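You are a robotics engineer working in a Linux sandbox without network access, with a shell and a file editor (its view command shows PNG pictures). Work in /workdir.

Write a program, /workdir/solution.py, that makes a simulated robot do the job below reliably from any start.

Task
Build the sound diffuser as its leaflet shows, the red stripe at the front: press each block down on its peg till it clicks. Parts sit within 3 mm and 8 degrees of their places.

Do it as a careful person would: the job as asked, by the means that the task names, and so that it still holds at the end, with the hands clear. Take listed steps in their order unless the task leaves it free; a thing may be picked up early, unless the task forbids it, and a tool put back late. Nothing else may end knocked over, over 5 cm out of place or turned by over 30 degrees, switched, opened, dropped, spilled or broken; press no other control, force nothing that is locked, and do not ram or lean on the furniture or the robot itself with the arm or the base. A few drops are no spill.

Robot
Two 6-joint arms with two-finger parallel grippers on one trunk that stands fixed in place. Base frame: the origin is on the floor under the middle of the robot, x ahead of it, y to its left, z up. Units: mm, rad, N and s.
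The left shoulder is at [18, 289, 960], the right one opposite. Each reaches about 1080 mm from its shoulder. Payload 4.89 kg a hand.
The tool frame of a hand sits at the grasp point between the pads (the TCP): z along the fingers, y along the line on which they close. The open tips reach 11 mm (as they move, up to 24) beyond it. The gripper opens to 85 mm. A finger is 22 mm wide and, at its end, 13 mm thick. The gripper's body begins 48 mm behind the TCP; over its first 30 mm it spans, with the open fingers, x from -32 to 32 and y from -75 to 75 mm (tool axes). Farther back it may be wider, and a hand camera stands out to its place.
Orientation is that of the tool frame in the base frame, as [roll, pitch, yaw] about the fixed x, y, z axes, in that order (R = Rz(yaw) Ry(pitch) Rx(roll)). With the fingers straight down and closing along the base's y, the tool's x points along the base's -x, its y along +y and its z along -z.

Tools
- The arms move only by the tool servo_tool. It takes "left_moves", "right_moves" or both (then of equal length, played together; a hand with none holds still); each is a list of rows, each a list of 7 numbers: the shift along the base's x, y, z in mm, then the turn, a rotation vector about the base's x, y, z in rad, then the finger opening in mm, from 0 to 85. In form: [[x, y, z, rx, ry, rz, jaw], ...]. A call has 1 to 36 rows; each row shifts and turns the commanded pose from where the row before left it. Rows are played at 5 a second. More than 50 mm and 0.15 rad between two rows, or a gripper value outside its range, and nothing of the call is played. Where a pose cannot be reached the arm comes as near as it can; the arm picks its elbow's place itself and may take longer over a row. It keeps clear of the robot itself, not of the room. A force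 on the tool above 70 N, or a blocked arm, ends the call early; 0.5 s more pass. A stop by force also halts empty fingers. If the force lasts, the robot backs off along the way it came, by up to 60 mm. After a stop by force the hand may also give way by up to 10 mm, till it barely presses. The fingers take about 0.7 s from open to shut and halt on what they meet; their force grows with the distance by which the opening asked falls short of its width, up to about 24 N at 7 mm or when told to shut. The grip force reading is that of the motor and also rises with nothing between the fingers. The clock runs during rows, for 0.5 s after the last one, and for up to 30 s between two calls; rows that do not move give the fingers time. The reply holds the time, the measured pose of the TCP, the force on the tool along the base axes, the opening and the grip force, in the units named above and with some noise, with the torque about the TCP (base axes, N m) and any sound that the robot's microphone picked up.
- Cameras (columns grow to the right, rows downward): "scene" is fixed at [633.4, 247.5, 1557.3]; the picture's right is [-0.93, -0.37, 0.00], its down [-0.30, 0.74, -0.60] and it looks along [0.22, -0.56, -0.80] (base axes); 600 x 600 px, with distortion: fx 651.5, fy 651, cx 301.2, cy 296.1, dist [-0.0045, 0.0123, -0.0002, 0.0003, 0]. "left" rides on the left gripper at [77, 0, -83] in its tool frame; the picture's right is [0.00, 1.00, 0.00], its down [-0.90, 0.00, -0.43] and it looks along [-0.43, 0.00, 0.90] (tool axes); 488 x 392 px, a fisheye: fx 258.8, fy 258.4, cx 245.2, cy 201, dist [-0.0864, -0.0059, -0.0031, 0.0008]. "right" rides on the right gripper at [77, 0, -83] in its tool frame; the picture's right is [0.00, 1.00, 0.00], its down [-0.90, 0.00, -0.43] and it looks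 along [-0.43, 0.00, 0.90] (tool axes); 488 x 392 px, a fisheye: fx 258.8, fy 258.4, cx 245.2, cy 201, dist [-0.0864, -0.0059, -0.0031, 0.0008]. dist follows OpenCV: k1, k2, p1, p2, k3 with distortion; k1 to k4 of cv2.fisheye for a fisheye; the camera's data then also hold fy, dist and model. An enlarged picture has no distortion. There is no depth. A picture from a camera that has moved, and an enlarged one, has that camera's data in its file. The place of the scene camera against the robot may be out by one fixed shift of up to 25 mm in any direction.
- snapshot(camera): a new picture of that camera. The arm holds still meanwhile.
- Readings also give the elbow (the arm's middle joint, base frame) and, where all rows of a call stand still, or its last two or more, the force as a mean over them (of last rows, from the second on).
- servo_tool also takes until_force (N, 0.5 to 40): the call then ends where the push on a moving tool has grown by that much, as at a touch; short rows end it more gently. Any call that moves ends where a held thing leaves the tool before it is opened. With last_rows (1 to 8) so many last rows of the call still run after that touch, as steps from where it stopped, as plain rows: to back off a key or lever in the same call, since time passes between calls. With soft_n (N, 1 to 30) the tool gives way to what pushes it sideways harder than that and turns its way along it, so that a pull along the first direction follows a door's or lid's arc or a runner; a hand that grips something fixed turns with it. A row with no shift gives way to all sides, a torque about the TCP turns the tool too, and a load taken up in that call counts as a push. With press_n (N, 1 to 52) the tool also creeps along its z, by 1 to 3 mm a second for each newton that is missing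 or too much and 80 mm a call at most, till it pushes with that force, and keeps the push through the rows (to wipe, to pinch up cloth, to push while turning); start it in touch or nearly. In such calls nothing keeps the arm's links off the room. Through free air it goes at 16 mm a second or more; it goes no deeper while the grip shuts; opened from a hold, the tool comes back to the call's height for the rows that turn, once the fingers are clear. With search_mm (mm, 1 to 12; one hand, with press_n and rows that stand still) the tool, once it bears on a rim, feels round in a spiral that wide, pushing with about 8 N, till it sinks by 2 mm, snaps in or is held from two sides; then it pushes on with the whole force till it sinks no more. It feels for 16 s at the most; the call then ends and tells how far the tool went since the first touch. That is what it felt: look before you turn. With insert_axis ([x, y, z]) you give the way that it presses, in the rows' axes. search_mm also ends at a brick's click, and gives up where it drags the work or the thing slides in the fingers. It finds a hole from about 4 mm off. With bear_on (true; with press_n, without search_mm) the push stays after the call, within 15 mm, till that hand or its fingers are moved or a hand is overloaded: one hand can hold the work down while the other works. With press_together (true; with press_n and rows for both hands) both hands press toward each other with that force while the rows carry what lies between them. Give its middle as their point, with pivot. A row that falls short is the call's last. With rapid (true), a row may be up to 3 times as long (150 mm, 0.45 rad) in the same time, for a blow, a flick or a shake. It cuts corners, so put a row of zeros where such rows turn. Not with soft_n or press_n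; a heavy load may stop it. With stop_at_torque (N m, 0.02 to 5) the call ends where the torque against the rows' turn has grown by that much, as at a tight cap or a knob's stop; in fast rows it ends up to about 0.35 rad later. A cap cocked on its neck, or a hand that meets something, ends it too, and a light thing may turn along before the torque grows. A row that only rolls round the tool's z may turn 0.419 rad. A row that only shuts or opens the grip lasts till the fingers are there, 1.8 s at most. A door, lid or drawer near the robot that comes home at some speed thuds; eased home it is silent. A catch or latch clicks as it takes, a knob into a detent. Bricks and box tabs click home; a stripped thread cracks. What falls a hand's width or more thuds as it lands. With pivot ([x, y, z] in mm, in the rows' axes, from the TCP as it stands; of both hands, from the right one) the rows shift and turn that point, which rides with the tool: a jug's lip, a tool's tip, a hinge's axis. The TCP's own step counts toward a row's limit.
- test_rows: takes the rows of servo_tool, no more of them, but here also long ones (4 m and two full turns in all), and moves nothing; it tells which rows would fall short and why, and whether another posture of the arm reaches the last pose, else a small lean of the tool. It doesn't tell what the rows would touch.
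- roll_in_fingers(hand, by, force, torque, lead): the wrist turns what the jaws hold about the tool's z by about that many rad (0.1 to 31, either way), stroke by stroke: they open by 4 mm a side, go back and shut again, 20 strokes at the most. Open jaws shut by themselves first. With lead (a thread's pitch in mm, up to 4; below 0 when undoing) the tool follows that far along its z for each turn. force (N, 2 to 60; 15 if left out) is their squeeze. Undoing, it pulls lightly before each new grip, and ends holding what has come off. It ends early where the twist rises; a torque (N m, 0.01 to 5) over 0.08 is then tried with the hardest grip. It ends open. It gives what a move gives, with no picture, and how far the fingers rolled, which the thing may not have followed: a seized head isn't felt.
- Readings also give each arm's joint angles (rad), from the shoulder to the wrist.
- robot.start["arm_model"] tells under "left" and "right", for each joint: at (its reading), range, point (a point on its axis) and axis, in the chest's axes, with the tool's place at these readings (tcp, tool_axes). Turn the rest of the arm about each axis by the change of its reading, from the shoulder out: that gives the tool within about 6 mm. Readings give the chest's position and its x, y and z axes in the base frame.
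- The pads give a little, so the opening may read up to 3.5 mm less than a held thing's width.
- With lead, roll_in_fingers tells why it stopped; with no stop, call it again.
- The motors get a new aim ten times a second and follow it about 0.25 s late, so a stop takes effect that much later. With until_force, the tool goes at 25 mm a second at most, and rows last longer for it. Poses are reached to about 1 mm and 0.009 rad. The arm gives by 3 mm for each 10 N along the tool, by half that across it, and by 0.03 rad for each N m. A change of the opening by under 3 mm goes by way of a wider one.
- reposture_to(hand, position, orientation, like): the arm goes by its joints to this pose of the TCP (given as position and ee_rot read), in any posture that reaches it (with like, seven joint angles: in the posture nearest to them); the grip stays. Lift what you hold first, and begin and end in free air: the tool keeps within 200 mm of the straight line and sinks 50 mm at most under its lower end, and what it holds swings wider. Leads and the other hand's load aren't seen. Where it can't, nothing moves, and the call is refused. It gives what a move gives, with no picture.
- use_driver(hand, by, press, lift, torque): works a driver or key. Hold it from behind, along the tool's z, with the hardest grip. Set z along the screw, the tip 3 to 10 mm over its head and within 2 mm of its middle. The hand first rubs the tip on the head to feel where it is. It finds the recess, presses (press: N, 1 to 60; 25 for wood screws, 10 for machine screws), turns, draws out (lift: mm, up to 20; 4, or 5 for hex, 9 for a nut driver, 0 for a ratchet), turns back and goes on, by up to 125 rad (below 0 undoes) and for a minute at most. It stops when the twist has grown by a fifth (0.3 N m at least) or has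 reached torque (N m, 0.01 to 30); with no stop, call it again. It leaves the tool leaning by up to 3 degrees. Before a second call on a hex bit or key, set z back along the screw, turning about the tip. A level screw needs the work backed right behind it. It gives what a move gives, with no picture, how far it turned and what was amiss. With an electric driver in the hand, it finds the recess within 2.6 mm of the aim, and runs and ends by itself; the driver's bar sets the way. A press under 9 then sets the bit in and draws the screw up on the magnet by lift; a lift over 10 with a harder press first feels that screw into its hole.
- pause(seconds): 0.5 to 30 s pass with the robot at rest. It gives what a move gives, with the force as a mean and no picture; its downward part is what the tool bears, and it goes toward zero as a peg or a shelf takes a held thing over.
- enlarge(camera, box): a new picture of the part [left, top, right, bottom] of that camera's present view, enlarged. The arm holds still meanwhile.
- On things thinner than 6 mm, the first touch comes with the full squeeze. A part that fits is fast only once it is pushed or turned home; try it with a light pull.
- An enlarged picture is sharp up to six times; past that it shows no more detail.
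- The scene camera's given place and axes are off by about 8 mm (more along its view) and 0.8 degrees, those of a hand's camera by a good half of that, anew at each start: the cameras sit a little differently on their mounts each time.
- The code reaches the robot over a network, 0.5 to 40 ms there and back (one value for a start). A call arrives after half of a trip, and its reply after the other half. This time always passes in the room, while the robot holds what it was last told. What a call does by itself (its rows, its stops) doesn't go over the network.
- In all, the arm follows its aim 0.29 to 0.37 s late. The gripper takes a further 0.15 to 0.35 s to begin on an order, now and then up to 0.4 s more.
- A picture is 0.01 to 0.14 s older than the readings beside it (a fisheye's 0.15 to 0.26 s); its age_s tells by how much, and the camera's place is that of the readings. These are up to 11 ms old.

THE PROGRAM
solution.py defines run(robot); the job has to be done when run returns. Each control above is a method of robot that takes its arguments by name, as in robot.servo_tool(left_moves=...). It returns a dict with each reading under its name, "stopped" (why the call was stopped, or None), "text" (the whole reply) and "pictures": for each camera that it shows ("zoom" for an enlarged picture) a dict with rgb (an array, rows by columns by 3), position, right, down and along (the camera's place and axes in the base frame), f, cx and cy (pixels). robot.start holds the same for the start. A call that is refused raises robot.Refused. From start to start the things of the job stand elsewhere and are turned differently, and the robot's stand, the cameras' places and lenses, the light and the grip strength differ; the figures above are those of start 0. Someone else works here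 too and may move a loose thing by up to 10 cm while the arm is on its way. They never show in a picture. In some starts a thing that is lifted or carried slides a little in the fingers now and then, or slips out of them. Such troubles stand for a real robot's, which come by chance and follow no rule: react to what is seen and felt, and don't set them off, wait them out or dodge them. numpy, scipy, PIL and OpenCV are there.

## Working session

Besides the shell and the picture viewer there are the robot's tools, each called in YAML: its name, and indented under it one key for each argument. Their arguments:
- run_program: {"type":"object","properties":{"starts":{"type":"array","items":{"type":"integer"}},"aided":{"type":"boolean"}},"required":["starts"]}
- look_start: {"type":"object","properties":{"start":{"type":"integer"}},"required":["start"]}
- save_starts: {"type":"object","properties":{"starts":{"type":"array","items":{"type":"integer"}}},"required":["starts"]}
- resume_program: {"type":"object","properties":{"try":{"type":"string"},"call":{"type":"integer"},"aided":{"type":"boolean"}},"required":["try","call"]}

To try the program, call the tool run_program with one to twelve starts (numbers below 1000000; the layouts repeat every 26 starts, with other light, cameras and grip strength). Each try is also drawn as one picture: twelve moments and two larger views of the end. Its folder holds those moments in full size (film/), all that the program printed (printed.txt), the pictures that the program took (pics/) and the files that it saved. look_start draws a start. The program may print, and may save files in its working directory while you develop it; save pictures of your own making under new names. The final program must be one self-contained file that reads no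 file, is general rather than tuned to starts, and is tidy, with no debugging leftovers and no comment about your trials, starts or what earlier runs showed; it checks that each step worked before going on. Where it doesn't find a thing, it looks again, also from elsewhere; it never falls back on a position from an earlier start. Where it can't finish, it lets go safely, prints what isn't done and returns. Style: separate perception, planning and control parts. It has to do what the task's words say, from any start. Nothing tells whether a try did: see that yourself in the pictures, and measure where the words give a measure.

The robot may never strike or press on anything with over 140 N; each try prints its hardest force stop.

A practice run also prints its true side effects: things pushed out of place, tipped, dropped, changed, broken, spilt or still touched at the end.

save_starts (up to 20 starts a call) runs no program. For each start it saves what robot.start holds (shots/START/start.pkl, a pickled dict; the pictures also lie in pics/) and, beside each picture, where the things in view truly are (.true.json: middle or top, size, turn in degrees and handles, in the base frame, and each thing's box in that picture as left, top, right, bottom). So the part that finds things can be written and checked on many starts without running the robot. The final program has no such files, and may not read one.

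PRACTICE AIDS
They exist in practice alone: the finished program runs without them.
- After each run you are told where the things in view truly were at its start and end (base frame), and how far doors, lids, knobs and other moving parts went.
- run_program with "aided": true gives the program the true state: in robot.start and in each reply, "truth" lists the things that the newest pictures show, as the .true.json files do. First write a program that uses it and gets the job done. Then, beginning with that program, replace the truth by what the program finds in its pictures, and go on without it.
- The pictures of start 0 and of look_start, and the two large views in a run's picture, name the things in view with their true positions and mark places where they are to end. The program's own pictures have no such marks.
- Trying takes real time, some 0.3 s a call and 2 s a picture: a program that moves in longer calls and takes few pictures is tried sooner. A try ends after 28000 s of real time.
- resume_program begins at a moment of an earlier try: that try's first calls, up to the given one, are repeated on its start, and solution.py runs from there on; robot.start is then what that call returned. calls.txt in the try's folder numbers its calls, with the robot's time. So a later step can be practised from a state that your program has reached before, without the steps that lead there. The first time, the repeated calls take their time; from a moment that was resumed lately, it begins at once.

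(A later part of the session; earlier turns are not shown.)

```bash
cd /workdir && cat src/10_head.py src/20_things.py src/30_robot.py
```

```text
"""Builds the sound diffuser that the leaflet shows, with the right arm and its hand camera.

The file has five parts: the things of the job, the robot's geometry, perception, planning
and control.  Lengths are in mm, angles in rad and forces in N, all in the base frame.
"""
import itertools
from contextlib import suppress
from dataclasses import dataclass, field, replace
from functools import lru_cache

import cv2
import numpy as np
from scipy.ndimage import uniform_filter
from scipy.optimize import least_squares
from scipy.spatial.transform import Rotation

# ======================================================================================
# The things of the job
# ======================================================================================

BLOCK_WIDTH = 40.0
BLOCK_HEIGHT = {"cream": 30.0, "orange": 55.0, "teal": 80.0, "brown": 105.0}  # leaflet's order
BLOCK_BEVEL = 1.2
SHADES = {"cream": ("cream", "table", "shadow", "white"), "orange": ("orange", "amber"),
          "teal": ("teal",), "brown": ("brown",)}  # the paints that a colour shows, by the light on it

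PLATE, PLATE_BEVEL = np.array([194.0, 164.0, 18.0]), 1.2
ROWS, COLUMNS, PITCH = 3, 4, 41.0
PEG_SETBACK, PEG_WIDTH, PEG_HEIGHT, PEG_BEVEL = 6.0, 12.0, 13.0, 2.0
STRIPE_LENGTH, STRIPE_WIDTH, STRIPE_Y = 185.0, 15.0, -72.0
FRONT_YAW, FRONT_TOLERANCE = -np.pi / 2, 0.08
PEGS = list(itertools.product(range(ROWS), range(COLUMNS)))  # row 0 is next to the stripe

SHEET, SHEET_TILT = np.array([420.0, 297.0, 2.0]), 1.085
PANEL_MIDDLE, PANEL_SCALE = np.array([127.0, 69.0, 0.0]), 0.629  # "from above", on the sheet
FEEDER, LABEL_OVERHANG = np.array([118.0, 120.0, 75.0]), 26.0

UP = np.array([0.0, 0.0, 1.0])


def unit(vector):
    return vector / np.linalg.norm(vector, axis=-1, keepdims=True)


def wrap(angle, period=2 * np.pi):
    return (angle + period / 2) % period - period / 2


def turn(vector):
    return Rotation.from_rotvec(vector).as_matrix()


def turn_z(angle):
    c, s = np.cos(angle), np.sin(angle)
    return np.array([[c, -s, 0.0], [s, c, 0.0], [0.0, 0.0, 1.0]])


def turn_vector(matrix):
    return Rotation.from_matrix(matrix).as_rotvec()


@dataclass(frozen=True, eq=False)
class Pose:
    """A frame: its origin p and its axes, the columns of R."""
    p: np.ndarray
    R: np.ndarray

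    def __matmul__(self, other):
        return Pose(self.p + self.R @ other.p, self.R @ other.R)

    def inverse(self):
        return Pose(-self.R.T @ self.p, self.R.T)

    def apply(self, points):
        return points @ self.R.T + self.p

    def local(self, points):
        return (points - self.p) @ self.R

    def shifted(self, shift):
        return Pose(self.p + shift, self.R)

    def raised(self, height):
        return self.shifted(UP * height)

    def nudged(self, step):
        """Shifted by step[:3] and turned by step[3:], both in its own axes."""
        return self @ Pose(np.asarray(step[:3], float), turn(step[3:]))

    def near(self, other):
        return np.linalg.norm(self.p - other.p) < 8 and np.abs(self.R - other.R).max() < 0.1

    @property
    def yaw(self):
        return np.arctan2(self.R[1, 0], self.R[0, 0])


def flat_pose(x, y, z, yaw):
    return Pose(np.array([x, y, z], float), turn_z(yaw))


CORNERS = np.array(list(itertools.product((-1.0, 1.0), repeat=3)))


@dataclass(eq=False)
class Box:
    """A cuboid: the pose of its middle and half its size."""
    pose: Pose
    half: np.ndarray

    @classmethod
    def spanning(cls, x, y, z):
        limits = np.sort(np.array([x, y, z], float))
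        return cls(Pose(limits.mean(1), np.eye(3)), np.ptp(limits, axis=1) / 2)

    def carried_by(self, frame):
        return self.posed(frame @ self.pose)

    def corners(self, margin=0.0):
        return self.pose.apply(CORNERS * (self.half + margin))

    @property
    def top(self):
        return self.pose.p[2] + np.abs(self.pose.R[2]) @ self.half

    @property
    def bottom(self):
        return 2 * self.pose.p[2] - self.top

    def distance(self, points):
        """Signed distance of points from the surface."""
        excess = np.abs(self.pose.local(points)) - self.half
        return np.linalg.norm(np.maximum(excess, 0), axis=-1) + np.minimum(excess.max(-1), 0)

    def hides(self, eye, points, margin=0.0):
        """Whether the cuboid stands between the eye and each point."""
        start = self.pose.local(eye)
        way = self.pose.local(points) - start
        way[np.abs(way) < 1e-9] = 1e-9
        a, b = (-self.half - margin - start) / way, (self.half + margin - start) / way
        enter, leave = np.minimum(a, b).max(-1), np.maximum(a, b).min(-1)
        return (enter < leave) & (enter < 1) & (leave > 0)

    def skin(self, spacing):
        """Points all over the surface."""
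        ticks = [np.linspace(-h, h, int(np.ceil(2 * h / spacing)) + 1) for h in self.half]
        grid = np.stack(np.meshgrid(*ticks), -1).reshape(-1, 3)
        return self.pose.apply(grid[(np.abs(grid) > self.half - 1e-6).any(1)])

    def overlaps(self, others, depth=3.0):
        """Whether it reaches this deep into any of the other cuboids."""
        points = np.vstack([self.skin(10), Box(self.pose, self.half / 2).skin(15)])
        return any((other.distance(points) < -depth).any() for other in others)

    def posed(self, pose):
        return replace(self, pose=pose)

    def solids(self):
        return [self]

    def outline(self, eye, spacing=5.0, level_bevel=0.0):
        """Points on the edges that show from the eye, their directions and their haziness in mm."""
        eye, axes = self.pose.local(eye), np.eye(3)
        rows = [np.zeros((0, 7))]
        for axis, first, second in itertools.product(range(3), (-1, 1), (-1, 1)):
            a, b = first * axes[axis - 1], second * axes[axis - 2]
            corner, bevel = (a + b) * self.half, level_bevel * (axis < 2)
            over_a, over_b = (eye - corner) @ a, (eye - corner) @ b
            if max(over_a, over_b) <= 0:
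                continue
            if min(over_a, over_b) > 0:
                corner, haze = corner - bevel * (a + b) / 2, bevel
            else:
                corner, haze = corner - bevel * (a if (over_a > over_b) == (over_a + over_b > 0) else b), 0.0
            length = self.half[axis] - 2.5
            ticks = np.linspace(-length, length, int(2 * length / spacing) + 1)
            rows.append(np.array([*corner, *axes[axis], haze]) + ticks[:, None] * np.eye(7)[axis])
        rows = np.vstack(rows)
        return self.pose.apply(rows[:, :3]), rows[:, 3:6] @ self.pose.R.T, rows[:, 6]

    def faces(self, ticks=(-0.65, 0.0, 0.65)):
        """Points on the faces, away from the edges."""
        face = np.array(list(itertools.product(ticks, ticks, (-1.0, 1.0))))
        return self.pose.apply(np.vstack([np.roll(face, axis, 1) for axis in range(3)]) * self.half)


@dataclass(eq=False)
class Block(Box):
    """A diffuser block.  Its own z runs from the socket to the top."""
    colour: str = ""

    @classmethod
    def at(cls, colour, pose=Pose(np.zeros(3), np.eye(3))):
        return cls(pose, np.array([BLOCK_WIDTH, BLOCK_WIDTH, BLOCK_HEIGHT[colour]]) / 2, colour)

    def resting(self, place, yaw, tilt):
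        """The block standing (tilt 0) or lying (a quarter turn) on a place."""
        axes = turn_z(yaw) @ turn([0.0, tilt, 0.0])
        return self.posed(Pose(place + UP * (np.abs(axes[2]) @ self.half), axes))

    def flipped(self):
        return self.posed(self.pose.nudged([0, 0, 0, 0, np.pi, 0]))

    def outline(self, eye):
        return super().outline(eye, 3.0, BLOCK_BEVEL)

    def patches(self):
        """Points on the surface, with the paints that they may show."""
        return [(SHADES[self.colour], self.faces())]

    def graspable_turns(self):
        """Of the four poses about its own z in which it looks the same, those whose y is not steep."""
        poses = [self.pose @ flat_pose(0, 0, 0, k * np.pi / 2) for k in range(4)]
        return [pose for pose in poses if abs(pose.R[2, 1]) < 0.75]

    @property
    def upright(self):
        return self.pose.R[2, 2] > 0.99


@dataclass(eq=False)
class Board:
    """The peg board.  Its frame lies in the plate's top, with y pointing away from the stripe."""
    pose: Pose
    built: dict = field(default_factory=dict)

    @property
    def table(self):
        return self.pose.p[2] - PLATE[2]

    @property
    def turn_to_front(self):
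        """The turn that would bring the stripe to the side that faces the robot."""
        return wrap(FRONT_YAW - self.pose.yaw)

    @property
    def faces_front(self):
        return abs(self.turn_to_front) < FRONT_TOLERANCE

    @staticmethod
    def peg_place(peg):
        row, column = peg
        return np.array([(column - (COLUMNS - 1) / 2) * PITCH,
                         (row - (ROWS - 1) / 2) * PITCH + PEG_SETBACK, 0.0])

    def seat(self, peg, colour):
        """A block of this colour as it sits on this peg."""
        middle = self.peg_place(peg) + UP * BLOCK_HEIGHT[colour] / 2
        return Block.at(colour, self.pose @ Pose(middle, np.eye(3)))

    def blocks(self):
        return [self.seat(peg, colour) for peg, colour in self.built.items()]

    def plate(self):
        return Box(self.pose.raised(-PLATE[2] / 2), PLATE / 2)

    def free_pegs(self):
        half = np.array([PEG_WIDTH, PEG_WIDTH, PEG_HEIGHT]) / 2
        return [Box(self.pose @ Pose(self.peg_place(peg) + UP * half[2], np.eye(3)), half)
                for peg in PEGS if peg not in self.built]

    def handles(self):
        """Each two neighbouring pegs as one cuboid, with its y running from one to the other."""
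        half = np.array([PEG_WIDTH, PITCH + PEG_WIDTH, PEG_HEIGHT]) / 2
        for first, second in itertools.permutations(map(self.peg_place, PEGS), 2):
            x, y, _ = second - first
            if np.hypot(x, y) < PITCH + 1:
                yield Box(self.pose @ flat_pose(*(first + second)[:2] / 2, half[2], np.arctan2(-x, y)), half)

    def stripe(self):
        return Box(self.pose @ flat_pose(0, STRIPE_Y, 0, 0), np.array([STRIPE_LENGTH, STRIPE_WIDTH, 0]) / 2)

    def posed(self, pose):
        return replace(self, pose=pose)

    def solids(self):
        return [self.plate(), *self.blocks()]

    def outline(self, eye):
        parts = [self.plate().outline(eye, 6.0, PLATE_BEVEL), self.stripe().outline(eye, 6.0)]
        parts += [block.outline(eye) for block in self.blocks()]
        parts += [peg.outline(eye, 6.0, PEG_BEVEL) for peg in self.free_pegs()]
        return map(np.concatenate, zip(*parts))

    def patches(self):
        stripe = [(x, STRIPE_Y, 0) for x in np.linspace(-85, 85, 40) if abs(x) > 35]
        plate = [self.peg_place(peg) + (side * 17, 17, 0) for peg in PEGS for side in (-1, 1)]
        patches = [(("red",), self.pose.apply(np.array(stripe))), (("grey",), self.pose.apply(np.array(plate)))]
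        return patches + [patch for block in self.blocks() for patch in block.patches()]


@dataclass(eq=False)
class Leaflet:
    """The leaning leaflet.  Its frame lies on the table, at the sheet's lower edge under the panel."""
    pose: Pose

    def on_sheet(self, place):
        leaning = self.pose @ Pose(np.zeros(3), turn([SHEET_TILT, 0.0, 0.0]))
        return leaning @ Pose(place - [PANEL_MIDDLE[0], 0, 0], np.eye(3))

    def drawn(self, places):
        """Where places on the board are drawn in the panel."""
        return self.on_sheet(PANEL_MIDDLE).apply(np.asarray(places) * PANEL_SCALE)

    def posed(self, pose):
        return Leaflet(pose)

    def solids(self):
        return [Box(self.on_sheet(SHEET * [0, 0.5, -0.5]), SHEET / 2)]

    def outline(self, eye):
        frames = [(np.zeros(3), PLATE[:2]), (np.array([0, STRIPE_Y, 0]), (STRIPE_LENGTH, STRIPE_WIDTH))]
        frames += [(Board.peg_place(peg), (BLOCK_WIDTH, BLOCK_WIDTH)) for peg in PEGS]
        parts = [Box(self.on_sheet(PANEL_MIDDLE + place * PANEL_SCALE), np.append(size, 0) * PANEL_SCALE / 2)
                 .outline(eye) for place, size in frames]
        return map(np.concatenate, zip(*parts))

    def patches(self):
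        ticks = np.linspace(-70, 70, 12)
        paper = [(side * (PLATE[0] / 2 + 9), y, 0) for y in ticks for side in (-1, 1)]
        return [(("red",), self.drawn([(x, STRIPE_Y, 0) for x in ticks])),
                (("white", "cream", "table"), self.drawn(paper))]


class Feeder(Box):
    """The label feeder that stands beside the blocks.  Its label sticks out towards the robot."""

    def patches(self):
        return [(("grey", "white"), self.faces())]

    def with_label(self):
        away = flat_pose(*self.pose.p, wrap(self.pose.yaw, np.pi / 2))
        extra = np.array([LABEL_OVERHANG / 2, 0.0, 0.0])
        return Box(away @ Pose(-extra, np.eye(3)), self.half + extra + 2)


@dataclass
class Scene:
    """All that is known of the table."""
    board: Board = None
    loose: list = field(default_factory=list)
    fixtures: list = field(default_factory=list)
    pattern: dict = field(default_factory=dict)
    tabletop: np.ndarray = None  # the outline of an area that is sure to be table
    load: Block = None  # the block in the hand, in the tool's frame
    tried: list = field(default_factory=list)  # the tool's poses in the moves that have just failed

    def without(self, *blocks):
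        return replace(self, loose=[block for block in self.loose if block not in blocks])

    def solids(self):
        return self.loose + self.board.solids() + self.fixtures

    def obstacles(self):
        """What the hand must keep clear of.  A finger may just brush a peg's chamfer."""
        pegs = [Box(peg.pose, peg.half - [3.2, 3.2, 0.0]) for peg in self.board.free_pegs()]
        return self.solids() + pegs

    def blocks(self):
        return self.loose + self.board.blocks()

    @property
    def seated(self):
        return len(self.board.built) if self.board else 0

    def lacks(self, colour):
        """How many blocks of a colour are not accounted for."""
        return len(PEGS) // len(BLOCK_HEIGHT) - sum(block.colour == colour for block in self.blocks())

    def lacking(self):
        return [colour for colour in BLOCK_HEIGHT if self.lacks(colour) > 0]

    def has_room_for(self, block):
        """Whether a block could be at rest there: on or against something, and inside nothing."""
        height = block.bottom - self.board.table
        supported = height < 5 or block.overlaps(self.solids() + self.board.free_pegs(), -5.0)
        return supported and height > -6 and not block.overlaps(self.solids(), 5.0)

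    def stands(self, block):
        return block.upright and block.bottom < self.board.table + 5

    def open_pegs(self, colour):
        return [peg for peg in PEGS if self.pattern[peg] == colour and peg not in self.board.built]

    def peg_under(self, block):
        """The peg that a loose block has slid onto, if it is one of its own."""
        for peg in self.open_pegs(block.colour):
            off = block.pose.p - self.board.seat(peg, block.colour).pose.p
            if block.upright and np.linalg.norm(off[:2]) < 3 and off[2] < 9:
                return peg
        return None

    def next_colour(self):
        return next((colour for colour in BLOCK_HEIGHT if self.open_pegs(colour)), None)


# ======================================================================================
# The robot's geometry
# ======================================================================================

FINGERS_DOWN = np.diag([-1.0, 1.0, -1.0])
WIDE_OPEN = 85.0
FINGER_WIDTH, FINGER_THICKNESS = 22.0, 13.5
CAMERA_PLACE = np.array([77.0, 0.0, -84.0])


def hand_axes(heading, lean=0.0):
    """Tool axes with the camera looking towards heading and the fingers leaning that way."""
    return turn_z(heading) @ turn([0.0, -lean, 0.0]) @ FINGERS_DOWN


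def heading_of(axes):
    return np.arctan2(-axes[0, 1], axes[1, 1])


def tip_reach(opening):
    """How far the finger tips stand beyond the TCP."""
    return np.sqrt(57.15 ** 2 - (opening / 2 - 5.7) ** 2) - 33.2


def finger_boxes(opening):
    gap, tip, width = opening / 2, tip_reach(opening), FINGER_WIDTH / 2
    boxes = []
    for side in (-1, 1):
        boxes.append(Box.spanning((-width, width), (side * gap, side * (gap + FINGER_THICKNESS)),
                                  (tip - 39, tip)))
        boxes.append(Box.spanning((-14, 14), (side * gap, side * (gap + 19)), (tip - 58, tip - 37)))
        boxes.append(Box.spanning((-14, 14), (side * gap, side * (gap + 31)), (tip - 58, tip - 43)))
    return boxes


BODY_BOXES = [Box.spanning((-14, 14), (57, 75), (-95, -34)),
              Box.spanning((-14, 14), (-75, -57), (-95, -34)),
              Box.spanning((-20, 20), (-58, 58), (-100, -46))]
WRIST_BOXES = [Box.spanning((-38, 38), (-38, 38), (-200, -100)),
               Box.spanning((-70, -36), (-34, 34), (-170, -98)),
               Box.spanning((38, 99), (-14, 14), (-128, -82))]


class Kinematics:
    """What the arm can reach in its elbow-up posture, from the robot's own arm model."""
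    BEND_RESERVE, ROLL_RESERVE, LINK_RADIUS = 10.0, 0.12, 62.0

    def __init__(self, model, chest):
        point, axis = np.array(model["point"]), np.array(model["axis"])
        tcp, along = np.array(model["tcp"]), np.array(model["tool_axes"])[2]
        normal = axis[1]

        def span(a, b):
            return np.linalg.norm(np.cross(a - b, normal))

        self.base = point[0] + chest
        self.tool = (tcp - point[5]) @ along
        wrist = tcp - self.tool * along
        self.offset = (wrist - point[0]) @ normal
        self.link = span(wrist, point[4])
        self.length = span(point[3], point[1]) + span(point[4], point[3])
        self.roll_range = model["range"][6][1]

    def bearing(self, point):
        return np.arctan2(point[1] - self.base[1], point[0] - self.base[0])

    def polar(self, bearing, radius, height):
        return np.append(self.base[:2] + radius * np.array([np.cos(bearing), np.sin(bearing)]), height)

    def drawn_in(self, pose, radius):
        """The pose, brought in towards the shoulder if it lies farther out than radius."""
        radius = min(radius, np.linalg.norm((pose.p - self.base)[:2]))
        return Pose(self.polar(self.bearing(pose.p), radius, pose.p[2]), pose.R)

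    def posture(self, pose):
        """The arm's stretch, its last joint's angle and three points along the wrist."""
        along = pose.R[:, 2]
        wrist = pose.p - self.tool * along
        radius = max(np.linalg.norm((wrist - self.base)[:2]), 2 * abs(self.offset))
        normal = turn_z(self.bearing(wrist) - np.arcsin(self.offset / radius))[:, 1]
        outward = unit(np.cross(along, normal))
        knee = wrist - self.link * outward
        forearm_end = knee - self.offset * normal
        roll = np.arctan2(outward @ pose.R[:, 1], -outward @ pose.R[:, 0])
        return np.linalg.norm(forearm_end - self.base), roll, np.array([wrist, knee, forearm_end])

    def reaches(self, pose, spare=0.0):
        """Whether the arm reaches a pose with its reserves, and with this share of them on top."""
        stretch, roll, _ = self.posture(pose)
        return (stretch < self.length - self.BEND_RESERVE * (1 + spare)
                and abs(roll) < self.roll_range - self.ROLL_RESERVE * (1 + spare))

    def line(self, start, end, step=40.0, step_angle=0.13):
        """Poses from start to end; the wrist turns the way that its last joint allows."""
        def unwrapped(pose):
            rough = self.bearing(pose.p) - self.posture(pose)[1]
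            return rough + wrap(heading_of(pose.R) - rough)

        first, last = unwrapped(start), unwrapped(end)
        lean = turn_z(-first) @ start.R
        change = turn_vector(turn_z(-last) @ end.R @ lean.T)
        angle = np.hypot(last - first, np.linalg.norm(change))
        count = int(np.ceil(max(np.linalg.norm(end.p - start.p) / step, angle / step_angle, 1)))
        return [Pose(start.p + t * (end.p - start.p),
                     turn_z(first + t * (last - first)) @ turn(t * change) @ lean)
                for t in np.arange(1, count + 1) / count]
```

```bash
cd /workdir && cat src/40_view.py src/42_fit.py
```

```text
# ======================================================================================
# Perception
# ======================================================================================

# A paint is a surface's redness, blueness and brightness, on log scales, against the table's.
PAINTS = {"table": (0.0, 0.0, 0.0), "shadow": (0.02, -0.02, -0.6), "cream": (-0.01, -0.1, 0.3),
          "orange": (0.35, -0.38, -0.45), "amber": (0.22, -0.22, -0.05), "teal": (-0.48, 0.17, -0.3),
          "brown": (0.16, -0.02, -0.9), "grey": (-0.05, 0.21, -0.5), "red": (1.0, 0.1, -0.75),
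          "white": (-0.05, 0.2, 0.6)}
PAINT_SPREAD = np.array([0.06, 0.13, 0.55])


class Lens:
    """Maps points in a camera's frame to pixels, for a fisheye or an undistorted picture."""
    WIDEST = 1.05

    def __init__(self, picture):
        self.fisheye = picture["dist"] if picture.get("model") == "fisheye" else None
        self.focal = np.array([picture["f"], picture.get("fy", picture["f"])])
        self.size = np.array(picture["rgb"].shape[1::-1])
        # A fisheye's centre is counted from the first pixel's corner, not from its middle.
        self.centre = np.array([picture["cx"], picture["cy"]]) - (0.0 if self.fisheye is None else 0.5)

    def project(self, points):
        side, depth = points[..., :2], points[..., 2:]
        if self.fisheye is None:
            return side / np.maximum(depth, 1.0) * self.focal + self.centre
        radius = np.hypot(side[..., :1], side[..., 1:]) + 1e-9
        angle = np.minimum(np.arctan2(radius, depth), 1.5)
        bent = angle * np.polyval([*self.fisheye[::-1], 1.0], angle ** 2)
        return side * (bent / radius) * self.focal + self.centre

    def rays(self, pixels):
        side = (pixels - self.centre) / self.focal
        if self.fisheye is not None:
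            bent = np.linalg.norm(side, axis=-1, keepdims=True) + 1e-9
            angles = np.linspace(0, 1.4, 500)
            angle = np.interp(bent, angles * np.polyval([*self.fisheye[::-1], 1.0], angles ** 2), angles)
            side = side * np.tan(angle) / bent
        return unit(np.concatenate([side, np.ones_like(side[..., :1])], -1))

    def field(self):
        """A mask of the pixels that show the room."""
        pixels = np.indices(self.size[::-1])[::-1].transpose(1, 2, 0)
        inside = ((pixels > 2) & (pixels < self.size - 3)).all(-1)
        return (inside & (self.rays(pixels)[..., 2] > np.cos(self.WIDEST))).astype(np.uint8)


@dataclass
class Camera:
    """What is known of the hand camera: its pose on the tool and how the table looks in it."""
    mount: Pose
    table_paint: np.ndarray = field(default_factory=lambda: np.zeros(3))


def lookup(image, pixels):
    """Bilinear samples of an image at any array of pixel places."""
    flat = pixels.reshape(-1, 2).astype(np.float32)
    padded = np.pad(flat, ((0, 512 - len(flat) % 512), (0, 0))).reshape(-1, 512, 2)
    found = cv2.remap(image, padded, None, cv2.INTER_LINEAR, borderMode=cv2.BORDER_REPLICATE)
    return found.reshape(-1, *image.shape[2:])[:len(flat)].reshape(pixels.shape[:-1] + image.shape[2:])


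def likeness(paints, *names):
    """How likely it is that measured paints are one of the named ones."""
    known = np.array(list(PAINTS.values())) / PAINT_SPREAD
    gaps = (known ** 2).sum(1, keepdims=True) - 2 * known @ (paints.reshape(-1, 3) / PAINT_SPREAD).T
    odds = np.exp(gaps.min(0) - gaps)
    return (odds[[name in names for name in PAINTS]].sum(0) / odds.sum(0)).reshape(paints.shape[:-1])


class View:
    """A picture of the hand camera, with the tool's pose and the hand's parts to be masked out."""

    def __init__(self, picture, camera, tool, hand):
        self.lens, self.camera, self.tool = Lens(picture), camera, tool
        self.rgb = cv2.GaussianBlur(picture["rgb"].astype(np.float32), (0, 0), 0.7)
        red, green, blue = np.log(self.rgb + 8).transpose(2, 0, 1)
        self.paint = np.dstack([red - green + (blue - green) / 3, blue - green, green])
        self.maps = {}
        self.clear = self.lens.field() * (1 - self.cover([box.carried_by(tool) for box in hand]))

    @property
    def eye(self):
        return self.tool @ self.camera.mount

    def project(self, points):
        return self.lens.project(self.eye.local(points))

    def cover(self, boxes, margin=2.5):
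        """A mask of the pixels that the cuboids take up."""
        mask = np.zeros(self.rgb.shape[:2], np.uint8)
        for box in boxes:
            pixels = np.clip(self.project(Box(box.pose, box.half + margin).skin(15)), -5000, 5000)
            cv2.fillConvexPoly(mask, cv2.convexHull(pixels.astype(np.int32)), 1)
        return mask

    def sees(self, points, screens=()):
        """Which points are in the picture and hidden neither by the hand nor by the screens."""
        seen, eye = lookup(self.clear, self.project(points)) > 0, self.eye.p
        for box in screens:
            seen[seen] = ~box.hides(eye, points[seen], -0.8)
        return seen

    def paints(self, points):
        return lookup(self.paint, self.project(points)) - self.camera.table_paint

    def likeness(self, *names):
        """The picture as a map of the likeness to the named paints."""
        if names not in self.maps:
            self.maps[names] = likeness(self.paint - self.camera.table_paint, *names).astype(np.float32)
        return self.maps[names]


CLEAR_EDGE, VIEW_SLACK = 0.15, 1.5


class Trace:
    """The edges of a thing that one view should show, and what the picture holds across them."""

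    def __init__(self, view, thing, screens):
        points, directions, haze = thing.outline(view.eye.p)
        seen = view.sees(points, [*thing.solids(), *screens])
        self.view, self.points, self.haze = view, points[seen], haze[seen]
        self.pixels = view.project(self.points)
        along = view.project(self.points + directions[seen]) - self.pixels
        self.normals = unit(along[:, ::-1] * [1, -1] + 1e-9)
        slope = np.stack([((view.project(self.points + axis) - self.pixels) * self.normals).sum(1)
                          for axis in np.eye(3)], -1)
        self.scale = np.linalg.norm(slope, axis=1)
        self.across = unit(slope)

    def motion(self, frame):
        """How far each edge point moves across the line of sight for a step of the frame."""
        lever = np.cross(self.points - frame.p, self.across)
        return np.hstack([self.across @ frame.R, lever @ frame.R])

    def contrast(self, offsets, width=0.0):
        """The change of colour across each edge point, at these offsets from it."""
        middle = self.pixels[:, None] + (self.scale[:, None] * self.normals)[:, None] * offsets[:, None]
        half = (np.maximum(1.0, self.scale * width / 2)[:, None] * self.normals)[:, None]
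        near, far = lookup(self.view.rgb, middle - half), lookup(self.view.rgb, middle + half)
        level = lookup(self.view.rgb, self.pixels).mean(-1)[:, None] + 30
        change = far - near
        change += 1.5 * (change - change.mean(-1, keepdims=True))
        return np.linalg.norm(change, axis=-1) / level

    def misses(self, window):
        """The offset of the best edge near each point, and how much it is to be trusted."""
        offsets = np.linspace(-window, window, 41)
        contrast = self.contrast(offsets)
        peaks = np.zeros_like(contrast, bool)
        peaks[:, 1:-1] = (contrast[:, 1:-1] >= contrast[:, :-2]) & (contrast[:, 1:-1] > contrast[:, 2:])
        merit = peaks * contrast * (1 - 0.5 * (offsets / window) ** 2)
        return offsets[merit.argmax(1)], np.clip(merit.max(1) / CLEAR_EDGE, 0, 1) ** 2


def grid_of(*ranges):
    """All combinations of steps, from a (reach, spacing) pair or 0 for each of six freedoms."""
    ticks = [np.linspace(-r[0], r[0], 2 * round(r[0] / r[1]) + 1) if r else [0.0] for r in ranges]
    return np.stack(np.meshgrid(*ticks), -1).reshape(-1, 6)


def stepped(thing, axes, step):
    """The thing, shifted by step[:3] and turned about its origin by step[3:], both in these axes."""
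    return thing.posed(Pose(thing.pose.p + axes @ step[:3], turn(axes @ step[3:]) @ thing.pose.R))


def search(thing, views, screens, steps, grain, axes=np.eye(3)):
    """The thing, moved by the step that lays its edges best on those in the views."""
    total = np.zeros(len(steps))
    for view in views:
        trace = Trace(view, thing, screens)
        if len(trace.points):
            index = np.rint(trace.motion(Pose(thing.pose.p, axes)) @ steps.T * (2 / grain)).astype(int)
            reach = np.abs(index).max()
            contrast = trace.contrast(np.arange(-reach, reach + 1) * grain / 2, grain)
            total += np.take_along_axis(contrast / (contrast + 2 * CLEAR_EDGE), index + reach, 1).sum(0)
    return stepped(thing, axes, steps[total.argmax()]) if total.any() else thing


def refine(thing, views, screens, spread, mount_spread=np.zeros(6), windows=(2.5, 1.8, 1.5, 1.5), axes=np.eye(3)):
    """Fits the thing's pose, and the camera's mount if that is left free, to the edges.

    The spreads say how far each of the six freedoms is expected to be off.
    """
    spread, camera = np.concatenate([spread, mount_spread]), views[0].camera
    moved = np.zeros(12)
    for window in windows:
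        rows, misses, trusts, noises = [], [], [], []
        for view in views:
            trace = Trace(view, thing, screens)
            miss, trust = trace.misses(window)
            rows.append(np.hstack([trace.motion(Pose(thing.pose.p, axes)), -trace.motion(view.eye)]) * spread)
            misses.append(miss)
            trusts.append(trust)
            noises.append(np.hypot(0.35 / trace.scale, 0.1 * window) + trace.haze)
        rows, misses, trusts, noises = map(np.concatenate, (rows, misses, trusts, noises))
        step = np.zeros(12)
        for _ in range(6):
            weights = trusts / (noises ** 2 + (misses - rows @ step) ** 2) / 6
            weighted = rows.T * weights
            step = np.linalg.solve(weighted @ rows + np.eye(12), weighted @ misses - moved)
        moved += step
        thing = stepped(thing, axes, step[:6] * spread[:6])
        camera.mount = camera.mount.nudged(step[6:] * spread[6:])
    return thing


def paint_share(thing, views, screens):
    """The share of the thing's visible surface that shows its paint."""
    screens, likes = [*thing.solids(), *screens], [np.zeros(0)]
    for names, points in thing.patches():
        likes += [likeness(view.paints(points[view.sees(points, screens)]), *names) for view in views]
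    likes = np.concatenate(likes)
    return likes.sum() / max(len(likes), 1)


@dataclass
class Match:
    """How well views bear out a thing: the shares of edges and paint found, and the edge points in sight."""
    edges: float
    paint: float
    sight: int

    @property
    def merit(self):
        return self.edges * self.paint

    @property
    def sure(self):
        return self.edges > 0.66 and self.paint > 0.55 and self.sight > 40

    @property
    def clear(self):
        return self.sure and self.edges > 0.8

    @property
    def refuted(self):
        return self.edges < 0.5 and self.sight > 40

    @classmethod
    def of(cls, thing, views, screens):
        hits = []
        for view in views:
            trace = Trace(view, thing, screens)
            miss, trust = trace.misses(2.5)
            # A view as a whole may be out by about a millimetre.
            weighted = trace.across.T * trust * (np.abs(miss) < VIEW_SLACK)
            miss -= trace.across @ np.linalg.solve(weighted @ trace.across + 3 * np.eye(3), weighted @ miss)
            hits += list(np.sqrt(trust) * (np.abs(miss) < 0.5 + 0.7 / trace.scale + trace.haze / 2))
        return cls(sum(hits) / max(len(hits), 1), paint_share(thing, views, screens), len(hits))
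```

```bash
cd /workdir && cat src/44_find.py
```

```text
CELL = 3.0
WORK_AREA = np.stack(np.meshgrid(np.arange(480, 1200, CELL), np.arange(-750, 300, CELL), indexing="ij"), -1)
ON_TABLE = np.array([4.0, 4.0, 0.0, 0.0, 0.0, 0.08])
ANYHOW = np.array([4.0, 4.0, 4.0, 0.15, 0.15, 0.15])
BETWEEN_PADS = np.array([3.0, 1.0, 3.0, 0.01, 0.03, 0.01])


def at_height(places, height):
    return np.concatenate([places, np.full_like(places[..., :1], height)], -1)


def paint_map(views, height, names):
    """For each cell of a level plane, the share of the views that show one of the paints there."""
    points = at_height(WORK_AREA, height)
    seen = np.array([view.sees(points) for view in views])
    shown = np.array([lookup(view.likeness(*names), view.project(points)) for view in views])
    return (shown * seen).sum(0) / np.maximum(seen.sum(0), 1)


def cream_map(views, height):
    """Cream has the table's own tint, so it is mapped by its brightness."""
    points = at_height(WORK_AREA, height)
    seen = np.array([view.sees(points) for view in views])
    light = np.array([view.paints(points)[..., 2] for view in views]).clip(-0.4, 0.9)
    wooden = paint_map(views, height, SHADES["cream"])
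    return 2 * wooden * (light * seen).sum(0) / np.maximum(seen.sum(0), 1)


def rectangles(image, size, yaws, floor, most):
    """Places and turns at which a rectangle of this size stands out best from its rim in a map."""
    cells = int(np.hypot(*size) / 2 / CELL) + 4
    offsets = (np.indices((2 * cells + 1,) * 2).transpose(1, 2, 0) - cells) * CELL
    fits = []
    for yaw in yaws:
        excess = (np.abs(offsets @ turn_z(yaw)[:2, :2]) - np.asarray(size) / 2).max(-1)
        inner, rim = excess < -1, (excess > 1) & (excess < 9)
        fits.append(cv2.filter2D(image.astype(np.float32), -1, inner / inner.sum() - rim / rim.sum()))
    best, turns, found = np.max(fits, 0), yaws[np.argmax(fits, 0)], []
    while best.max() > floor and len(found) < most:
        cell = np.unravel_index(best.argmax(), best.shape)
        found.append((WORK_AREA[cell], turns[cell]))
        best[np.linalg.norm(WORK_AREA - WORK_AREA[cell], axis=-1) < 30] = floor
    return found


def table_paint(views):
    """The table's paint, which fills most of the middle of the survey's pictures."""
    return np.median(np.vstack([view.paint[40:200:4, 120:370:4].reshape(-1, 3) for view in views]), 0)


def find_table(views):
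    """The table's height, from the level on which the views agree about the red stripe."""
    def agreement(table):
        points = at_height(WORK_AREA[::2, ::2], table + PLATE[2])
        red = np.array([lookup(view.likeness("red"), view.project(points)) for view in views])
        return (red.sum(0) ** 2).sum() / (red ** 2).sum().clip(1)

    rough = max(np.arange(640.0, 850.0, 12.0), key=agreement)
    return max(rough + np.arange(-8.0, 9.0, 2.0), key=agreement)


def track(thing, views, screens, reach=8.0, reach_angle=0.1):
    """Fits a thing that rests within reach of where it was, and tells how well it matches."""
    grain = max(reach / 7, 1.0)
    steps = grid_of((reach, grain), (reach, grain), 0, 0, 0, (reach_angle, reach_angle / 5))
    thing = refine(search(thing, views, screens, steps, grain), views, screens, ON_TABLE)
    return thing, Match.of(thing, views, screens)


def best_of(guesses, views, screens, reach=14.0, reach_angle=0.08):
    """The guess that the views bear out best, fitted, or None."""
    guesses.sort(key=lambda guess: -paint_share(guess, views, screens))
    tries = [track(guess, views, screens, reach, reach_angle) for guess in guesses[:2]]
    thing, match = max(tries, key=lambda fit: fit[1].merit, default=(None, None))
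    return thing if thing and match.paint > 0.5 and match.edges > 0.4 else None


def red_bands(views, height, length, width):
    """Frames on the red bands of this size that lie at this height, each both ways round."""
    bands = rectangles(paint_map(views, height, ("red",)), (length, width), np.arange(0, np.pi, 0.04), 0.08, 6)
    return [flat_pose(*place, height, yaw + side) for place, yaw in bands for side in (0, np.pi)]


def find_board(views, table, built, screens=()):
    bands = red_bands(views, table + PLATE[2], STRIPE_LENGTH, STRIPE_WIDTH)
    return best_of([Board(band @ flat_pose(0, -STRIPE_Y, 0, 0), built) for band in bands], views, screens)


def relocate_board(scene, views):
    """The scene's board as the views show it, where it was or elsewhere; or None."""
    screens = scene.fixtures + scene.loose
    board, match = track(scene.board, views, screens)
    log("  relocate", match)
    return board if match.sure else find_board(views, scene.board.table, scene.board.built, scene.fixtures)


def find_leaflet(views, table, screens):
    stripe = Leaflet(flat_pose(0, 0, 0, 0)).drawn([0, STRIPE_Y, 0])
    bands = red_bands(views, table + stripe[2], STRIPE_LENGTH * PANEL_SCALE, STRIPE_WIDTH * PANEL_SCALE)
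    return best_of([Leaflet(band @ flat_pose(*-stripe, 0)) for band in bands], views, screens)


def find_feeder(views, table, screens):
    tops = rectangles(paint_map(views, table + FEEDER[2], ("grey", "white")), FEEDER[:2],
                      np.arange(9) * np.pi / 18, 0.15, 4)
    guesses = [Feeder(flat_pose(*place, table + FEEDER[2] / 2, yaw), FEEDER / 2) for place, yaw in tops]
    return best_of(guesses, views, screens, 24.0, 0.2)


def read_pattern(leaflet, views, screens):
    """The colour that the leaflet gives each peg, or None if the views leave any doubt."""
    shown = []
    for peg in PEGS:
        points = leaflet.drawn([Board.peg_place(peg) + (x, y, 0) for x in (-9, 0, 9) for y in (-9, 0, 9)])
        samples = np.vstack([view.paints(points[view.sees(points, screens)]) for view in views])
        if len(samples) < 6:
            return None
        shown.append(np.median(samples, 0))
    colours = list(BLOCK_HEIGHT)
    shown, known = np.array(shown), np.array([PAINTS[colour] for colour in colours])
    gaps = ((shown - shown.mean(0))[:, None] - (known - known.mean(0))) / PAINT_SPREAD
    read = [colours[index] for index in np.linalg.norm(gaps, axis=-1).argmin(1)]
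    even = all(read.count(colour) * len(colours) == len(PEGS) for colour in colours)
    return dict(zip(PEGS, read)) if even else None


def calibrate(board, views, survey):
    """Fits the camera's mount and the board's pose together to close views and the survey's."""
    spread = np.array([8.0, 8.0, 8.0, 0.0, 0.0, 0.05, 5.0, 5.0, 5.0, 0.008, 0.008, 0.008])
    steps = grid_of((21, 3), (21, 3), (24, 6), 0, 0, (0.05, 0.025))
    sightings = []
    for view in views:
        alone = search(board, [view], [], steps, 3.0)
        alone = refine(alone, [view], [], np.array([4, 4, 6, 0.01, 0.01, 0.03]), windows=(5, 4, 3, 2))
        sightings.append(view.project(alone.plate().corners()))
    camera, mount = views[0].camera, views[0].camera.mount

    def adopt(step):
        camera.mount = mount.nudged(step[6:] * spread[6:])
        return board.posed(board.pose.nudged(step[:6] * spread[:6]))

    def misses(step):
        corners = adopt(step).plate().corners()
        return np.concatenate([step] + [(view.project(corners) - seen).ravel() / 2
                                        for view, seen in zip(views, sightings)])

    rough = adopt(least_squares(misses, np.zeros(12), loss="soft_l1").x)
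    return refine(rough, views + survey, [], spread[:6], spread[6:], windows=(4, 3, 3, 2.2, 2.2, 1.8, 1.5, 1.5))


def resting_guesses(views, colour, table):
    """Blocks of a colour, standing or lying, wherever the views hint at one."""
    for tilt in (0.0, np.pi / 2):
        model = Block.at(colour).resting(UP * table, 0.0, tilt)
        size = 2 * np.abs(model.pose.R[:2]) @ model.half
        image = cream_map(views, model.top) if colour == "cream" else paint_map(views, model.top, SHADES[colour])
        for place, yaw in rectangles(image, size, np.arange(18 if tilt else 9) * np.pi / 18, 0.12, 12):
            yield model.resting(np.append(place, table), yaw, tilt)


def add_resting_blocks(scene, views):
    """Adds to the scene the blocks on the table that the views show clearly; gives the doubtful ones."""
    doubtful = []
    for colour in reversed(scene.lacking()):
        for guess in resting_guesses(views, colour, scene.board.table):
            if guess.overlaps(scene.solids(), 8.0) or paint_share(guess, views, scene.solids()) < 0.35:
                continue
            block, match = track(guess, views, scene.solids(), 10.0, 0.25)
            if match.clear and scene.has_room_for(block):
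                log("   ", block.colour, block.pose.p, "%.0f" % block.pose.R[2, 2], match)
                scene.loose.append(block)
            elif match.edges > 0.45:
                doubtful.append(block)
            if not scene.lacks(colour):
                break
    return doubtful


def confirm_blocks(scene, views):
    """Keeps in the scene only those loose blocks that the views show where they were."""
    fits = [track(block, views, scene.without(block).solids(), 5.0, 0.1) for block in scene.loose]
    scene.loose = [block for block, match in fits if match.clear]


def socket_sign(block, views, screens):
    """Above zero if the block's socket end shows a dark middle, below if it is plain, zero if out of sight."""
    face = np.array(list(itertools.product(np.linspace(-15, 15, 11), np.linspace(-15, 15, 11), [-block.half[2]])))
    inner, rim = np.abs(face[:, :2]).max(1) < 7, np.abs(face[:, :2]).max(1) > 10
    points, outward, depths, weights = block.pose.apply(face), -block.pose.R[:, 2], [], []
    for view in views:
        seen, light = view.sees(points, [block, *screens]), view.paints(points)[:, 2]
        facing = unit(view.eye.p - points.mean(0)) @ outward
        if facing > 0.25 and seen[inner].all() and seen[rim].mean() > 0.6:
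            depths.append(np.percentile(light[rim & seen], 20) - np.percentile(light[inner], 15))
            weights.append(facing * np.ptp(view.project(points), axis=0).prod())
    return np.average(depths, weights=weights) - 0.06 - 0.1 * max(outward[2], 0.0) if depths else 0.0


def oriented(block, views, screens):
    """The block, end for end if the views show that its socket is at the other end."""
    log("    socket", block.colour, *("%.2f" % socket_sign(end, views, screens) for end in (block, block.flipped())))
    return max((block, block.flipped()), key=lambda end: socket_sign(end, views, screens))


def stray_signs(view, colour, scene):
    """For each pixel, how much it speaks for or against a block that the scene does not have."""
    alike = [block for block in scene.blocks() if block.colour == colour]
    if colour == "cream":
        telling = view.cover(scene.solids(), -1.0) * (1 - view.cover(alike + scene.board.free_pegs()))
    else:
        telling = 1 - view.cover(alike + scene.fixtures)
    like = view.likeness(*SHADES[colour])
    signs = like * (0.15 + 0.85 * telling) - (1 - like) * (1 - 0.7 * view.cover(scene.blocks()))
    return (signs * view.clear).astype(np.float32)


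def stray_volume(points, views, colour, scene):
    """The views' signs of a stray block, added up at points in the room."""
    total = sum(lookup(stray_signs(view, colour, scene), view.project(points)) for view in views)
    for box in scene.solids():
        total[box.distance(points) < -1] = -len(views)
    return np.where(points[..., 2] < scene.board.table, -len(views), total)


def stray_places(views, colour, scene):
    """The likeliest places of a block that lies on or against something."""
    heights = scene.board.table + np.arange(3.0, 150.0, 2 * CELL)
    points = np.stack([at_height(WORK_AREA[::2, ::2], height) for height in heights], 2)
    total = stray_volume(points, views, colour, scene).clip(0)
    total = uniform_filter(total, 5) - uniform_filter(total, (15, 15, 5))
    places = []
    while len(places) < 3 and total.max() > 0.04 * len(views):
        log("    place", colour, points[np.unravel_index(total.argmax(), total.shape)], "%.2f" % (total.max() / len(views)))
        places.append(points[np.unravel_index(total.argmax(), total.shape)])
        total[np.linalg.norm(points - places[-1], axis=-1) < 70] = -np.inf
    return places


def fit_stray(place, views, colour, scene):
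    """The best fit of a block in any attitude near a place, with its match."""
    ticks = np.arange(-96.0, 97.0, CELL)
    total = stray_volume(place + np.stack(np.meshgrid(ticks, ticks, ticks, indexing="ij"), -1), views, colour, scene)
    model, random, fits = Block.at(colour), np.random.default_rng(0), []
    body = np.vstack([model.skin(10) * 0.92, model.skin(20) * 0.5])

    def filling(shifts, turns):
        cells = (body @ turns.as_matrix().transpose(0, 2, 1) + shifts[:, None] - ticks[0]) / CELL
        return total[tuple(np.rint(cells).astype(int).clip(0, len(ticks) - 1).T)].sum(0)

    for _ in range(10):
        shifts, turns = random.normal(0, 12, (300, 3)), Rotation.from_quat(random.normal(size=(300, 4)))
        for spread in np.geomspace(8.0, 1.0, 8):
            best = filling(shifts, turns).argmax()
            shifts = shifts[best] + random.normal(0, spread, (300, 3))
            turns = Rotation.from_rotvec(random.normal(0, spread / 30, (300, 3))) * turns[best]
        best = filling(shifts, turns).argmax()
        fits.append(settle(model.posed(Pose(place + shifts[best], turns[best].as_matrix())), views, scene.solids()))
    return max(fits, key=lambda fit: fit[1].merit)


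def settle(block, views, screens):
    """Fits a block that may be off in all six freedoms, and tells how well it matches."""
    for window in (6.0, 4.0, 2.5):
        block = refine(block, views, screens, ANYHOW, windows=(window, window, 0.6 * window))
    return block, Match.of(block, views, screens)


def suspects(doubtful, views, colour, scene):
    """Blocks that may be the missing ones of a colour, the likeliest first and none inside another."""
    fits = [track(block, views, scene.solids(), 10.0, 0.2) for block in doubtful if block.colour == colour]
    fits += [fit_stray(place, views, colour, scene) for place in stray_places(views, colour, scene)]
    found = []
    for block, match in sorted(fits, key=lambda fit: -fit[1].merit):
        log("    suspect", block.colour, block.pose.p, "%.2f" % block.pose.R[2, 2], match)
        if match.edges > 0.55 and match.paint > 0.4 and match.sight > 60 and not block.overlaps(found + scene.solids(), 7.0):
            found.append(block)
    return found


def fit_closely(block, views, scene):
    """The best fit of a suspected block to close views: at rest on the table if it can be, else anyhow."""
    table, height = scene.board.table, abs(block.pose.R[2, 2])
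    side = block.pose.R[:, np.argmin(np.abs(block.pose.R[2, :2])) if height > 0.7 else 2]
    resting = block.resting(np.append(block.pose.p[:2], table), np.arctan2(side[1], side[0]), (height < 0.7) * np.pi / 2)
    fits = [track(resting, views, scene.solids(), 10.0, 0.2)]
    if fits[0][1].edges < 0.85:
        fits += [settle(block, views, scene.solids()), fit_stray(block.pose.p, views, block.colour, scene)]
    return max(fits, key=lambda fit: fit[1].merit + 0.04 * (fit is fits[0]))


def track_held(block, view, screens):
    """Fits the block in the hand, which may have slid or turned between the pads."""
    screens = screens + [Box(view.tool @ box.pose, box.half + 2.3) for box in finger_boxes(BLOCK_WIDTH)]
    best = None
    for reach, swing in ((1, 0.0), (12, 0.0), (12, 0.3)):
        steps = grid_of((reach, 1), (1, 1), (reach, 1), 0, swing and (swing, 0.025), 0)
        fit = search(block, [view], screens, steps, 1.0, block.pose.R)
        for _ in range(2):
            fit = refine(fit, [view], screens, BETWEEN_PADS, windows=(2, 1.5, 1, 0.7), axes=block.pose.R)
        match = Match.of(fit, [view], screens)
        if best is None or match.edges > best[1].edges + 0.05:
            best = fit, match
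    return best
```

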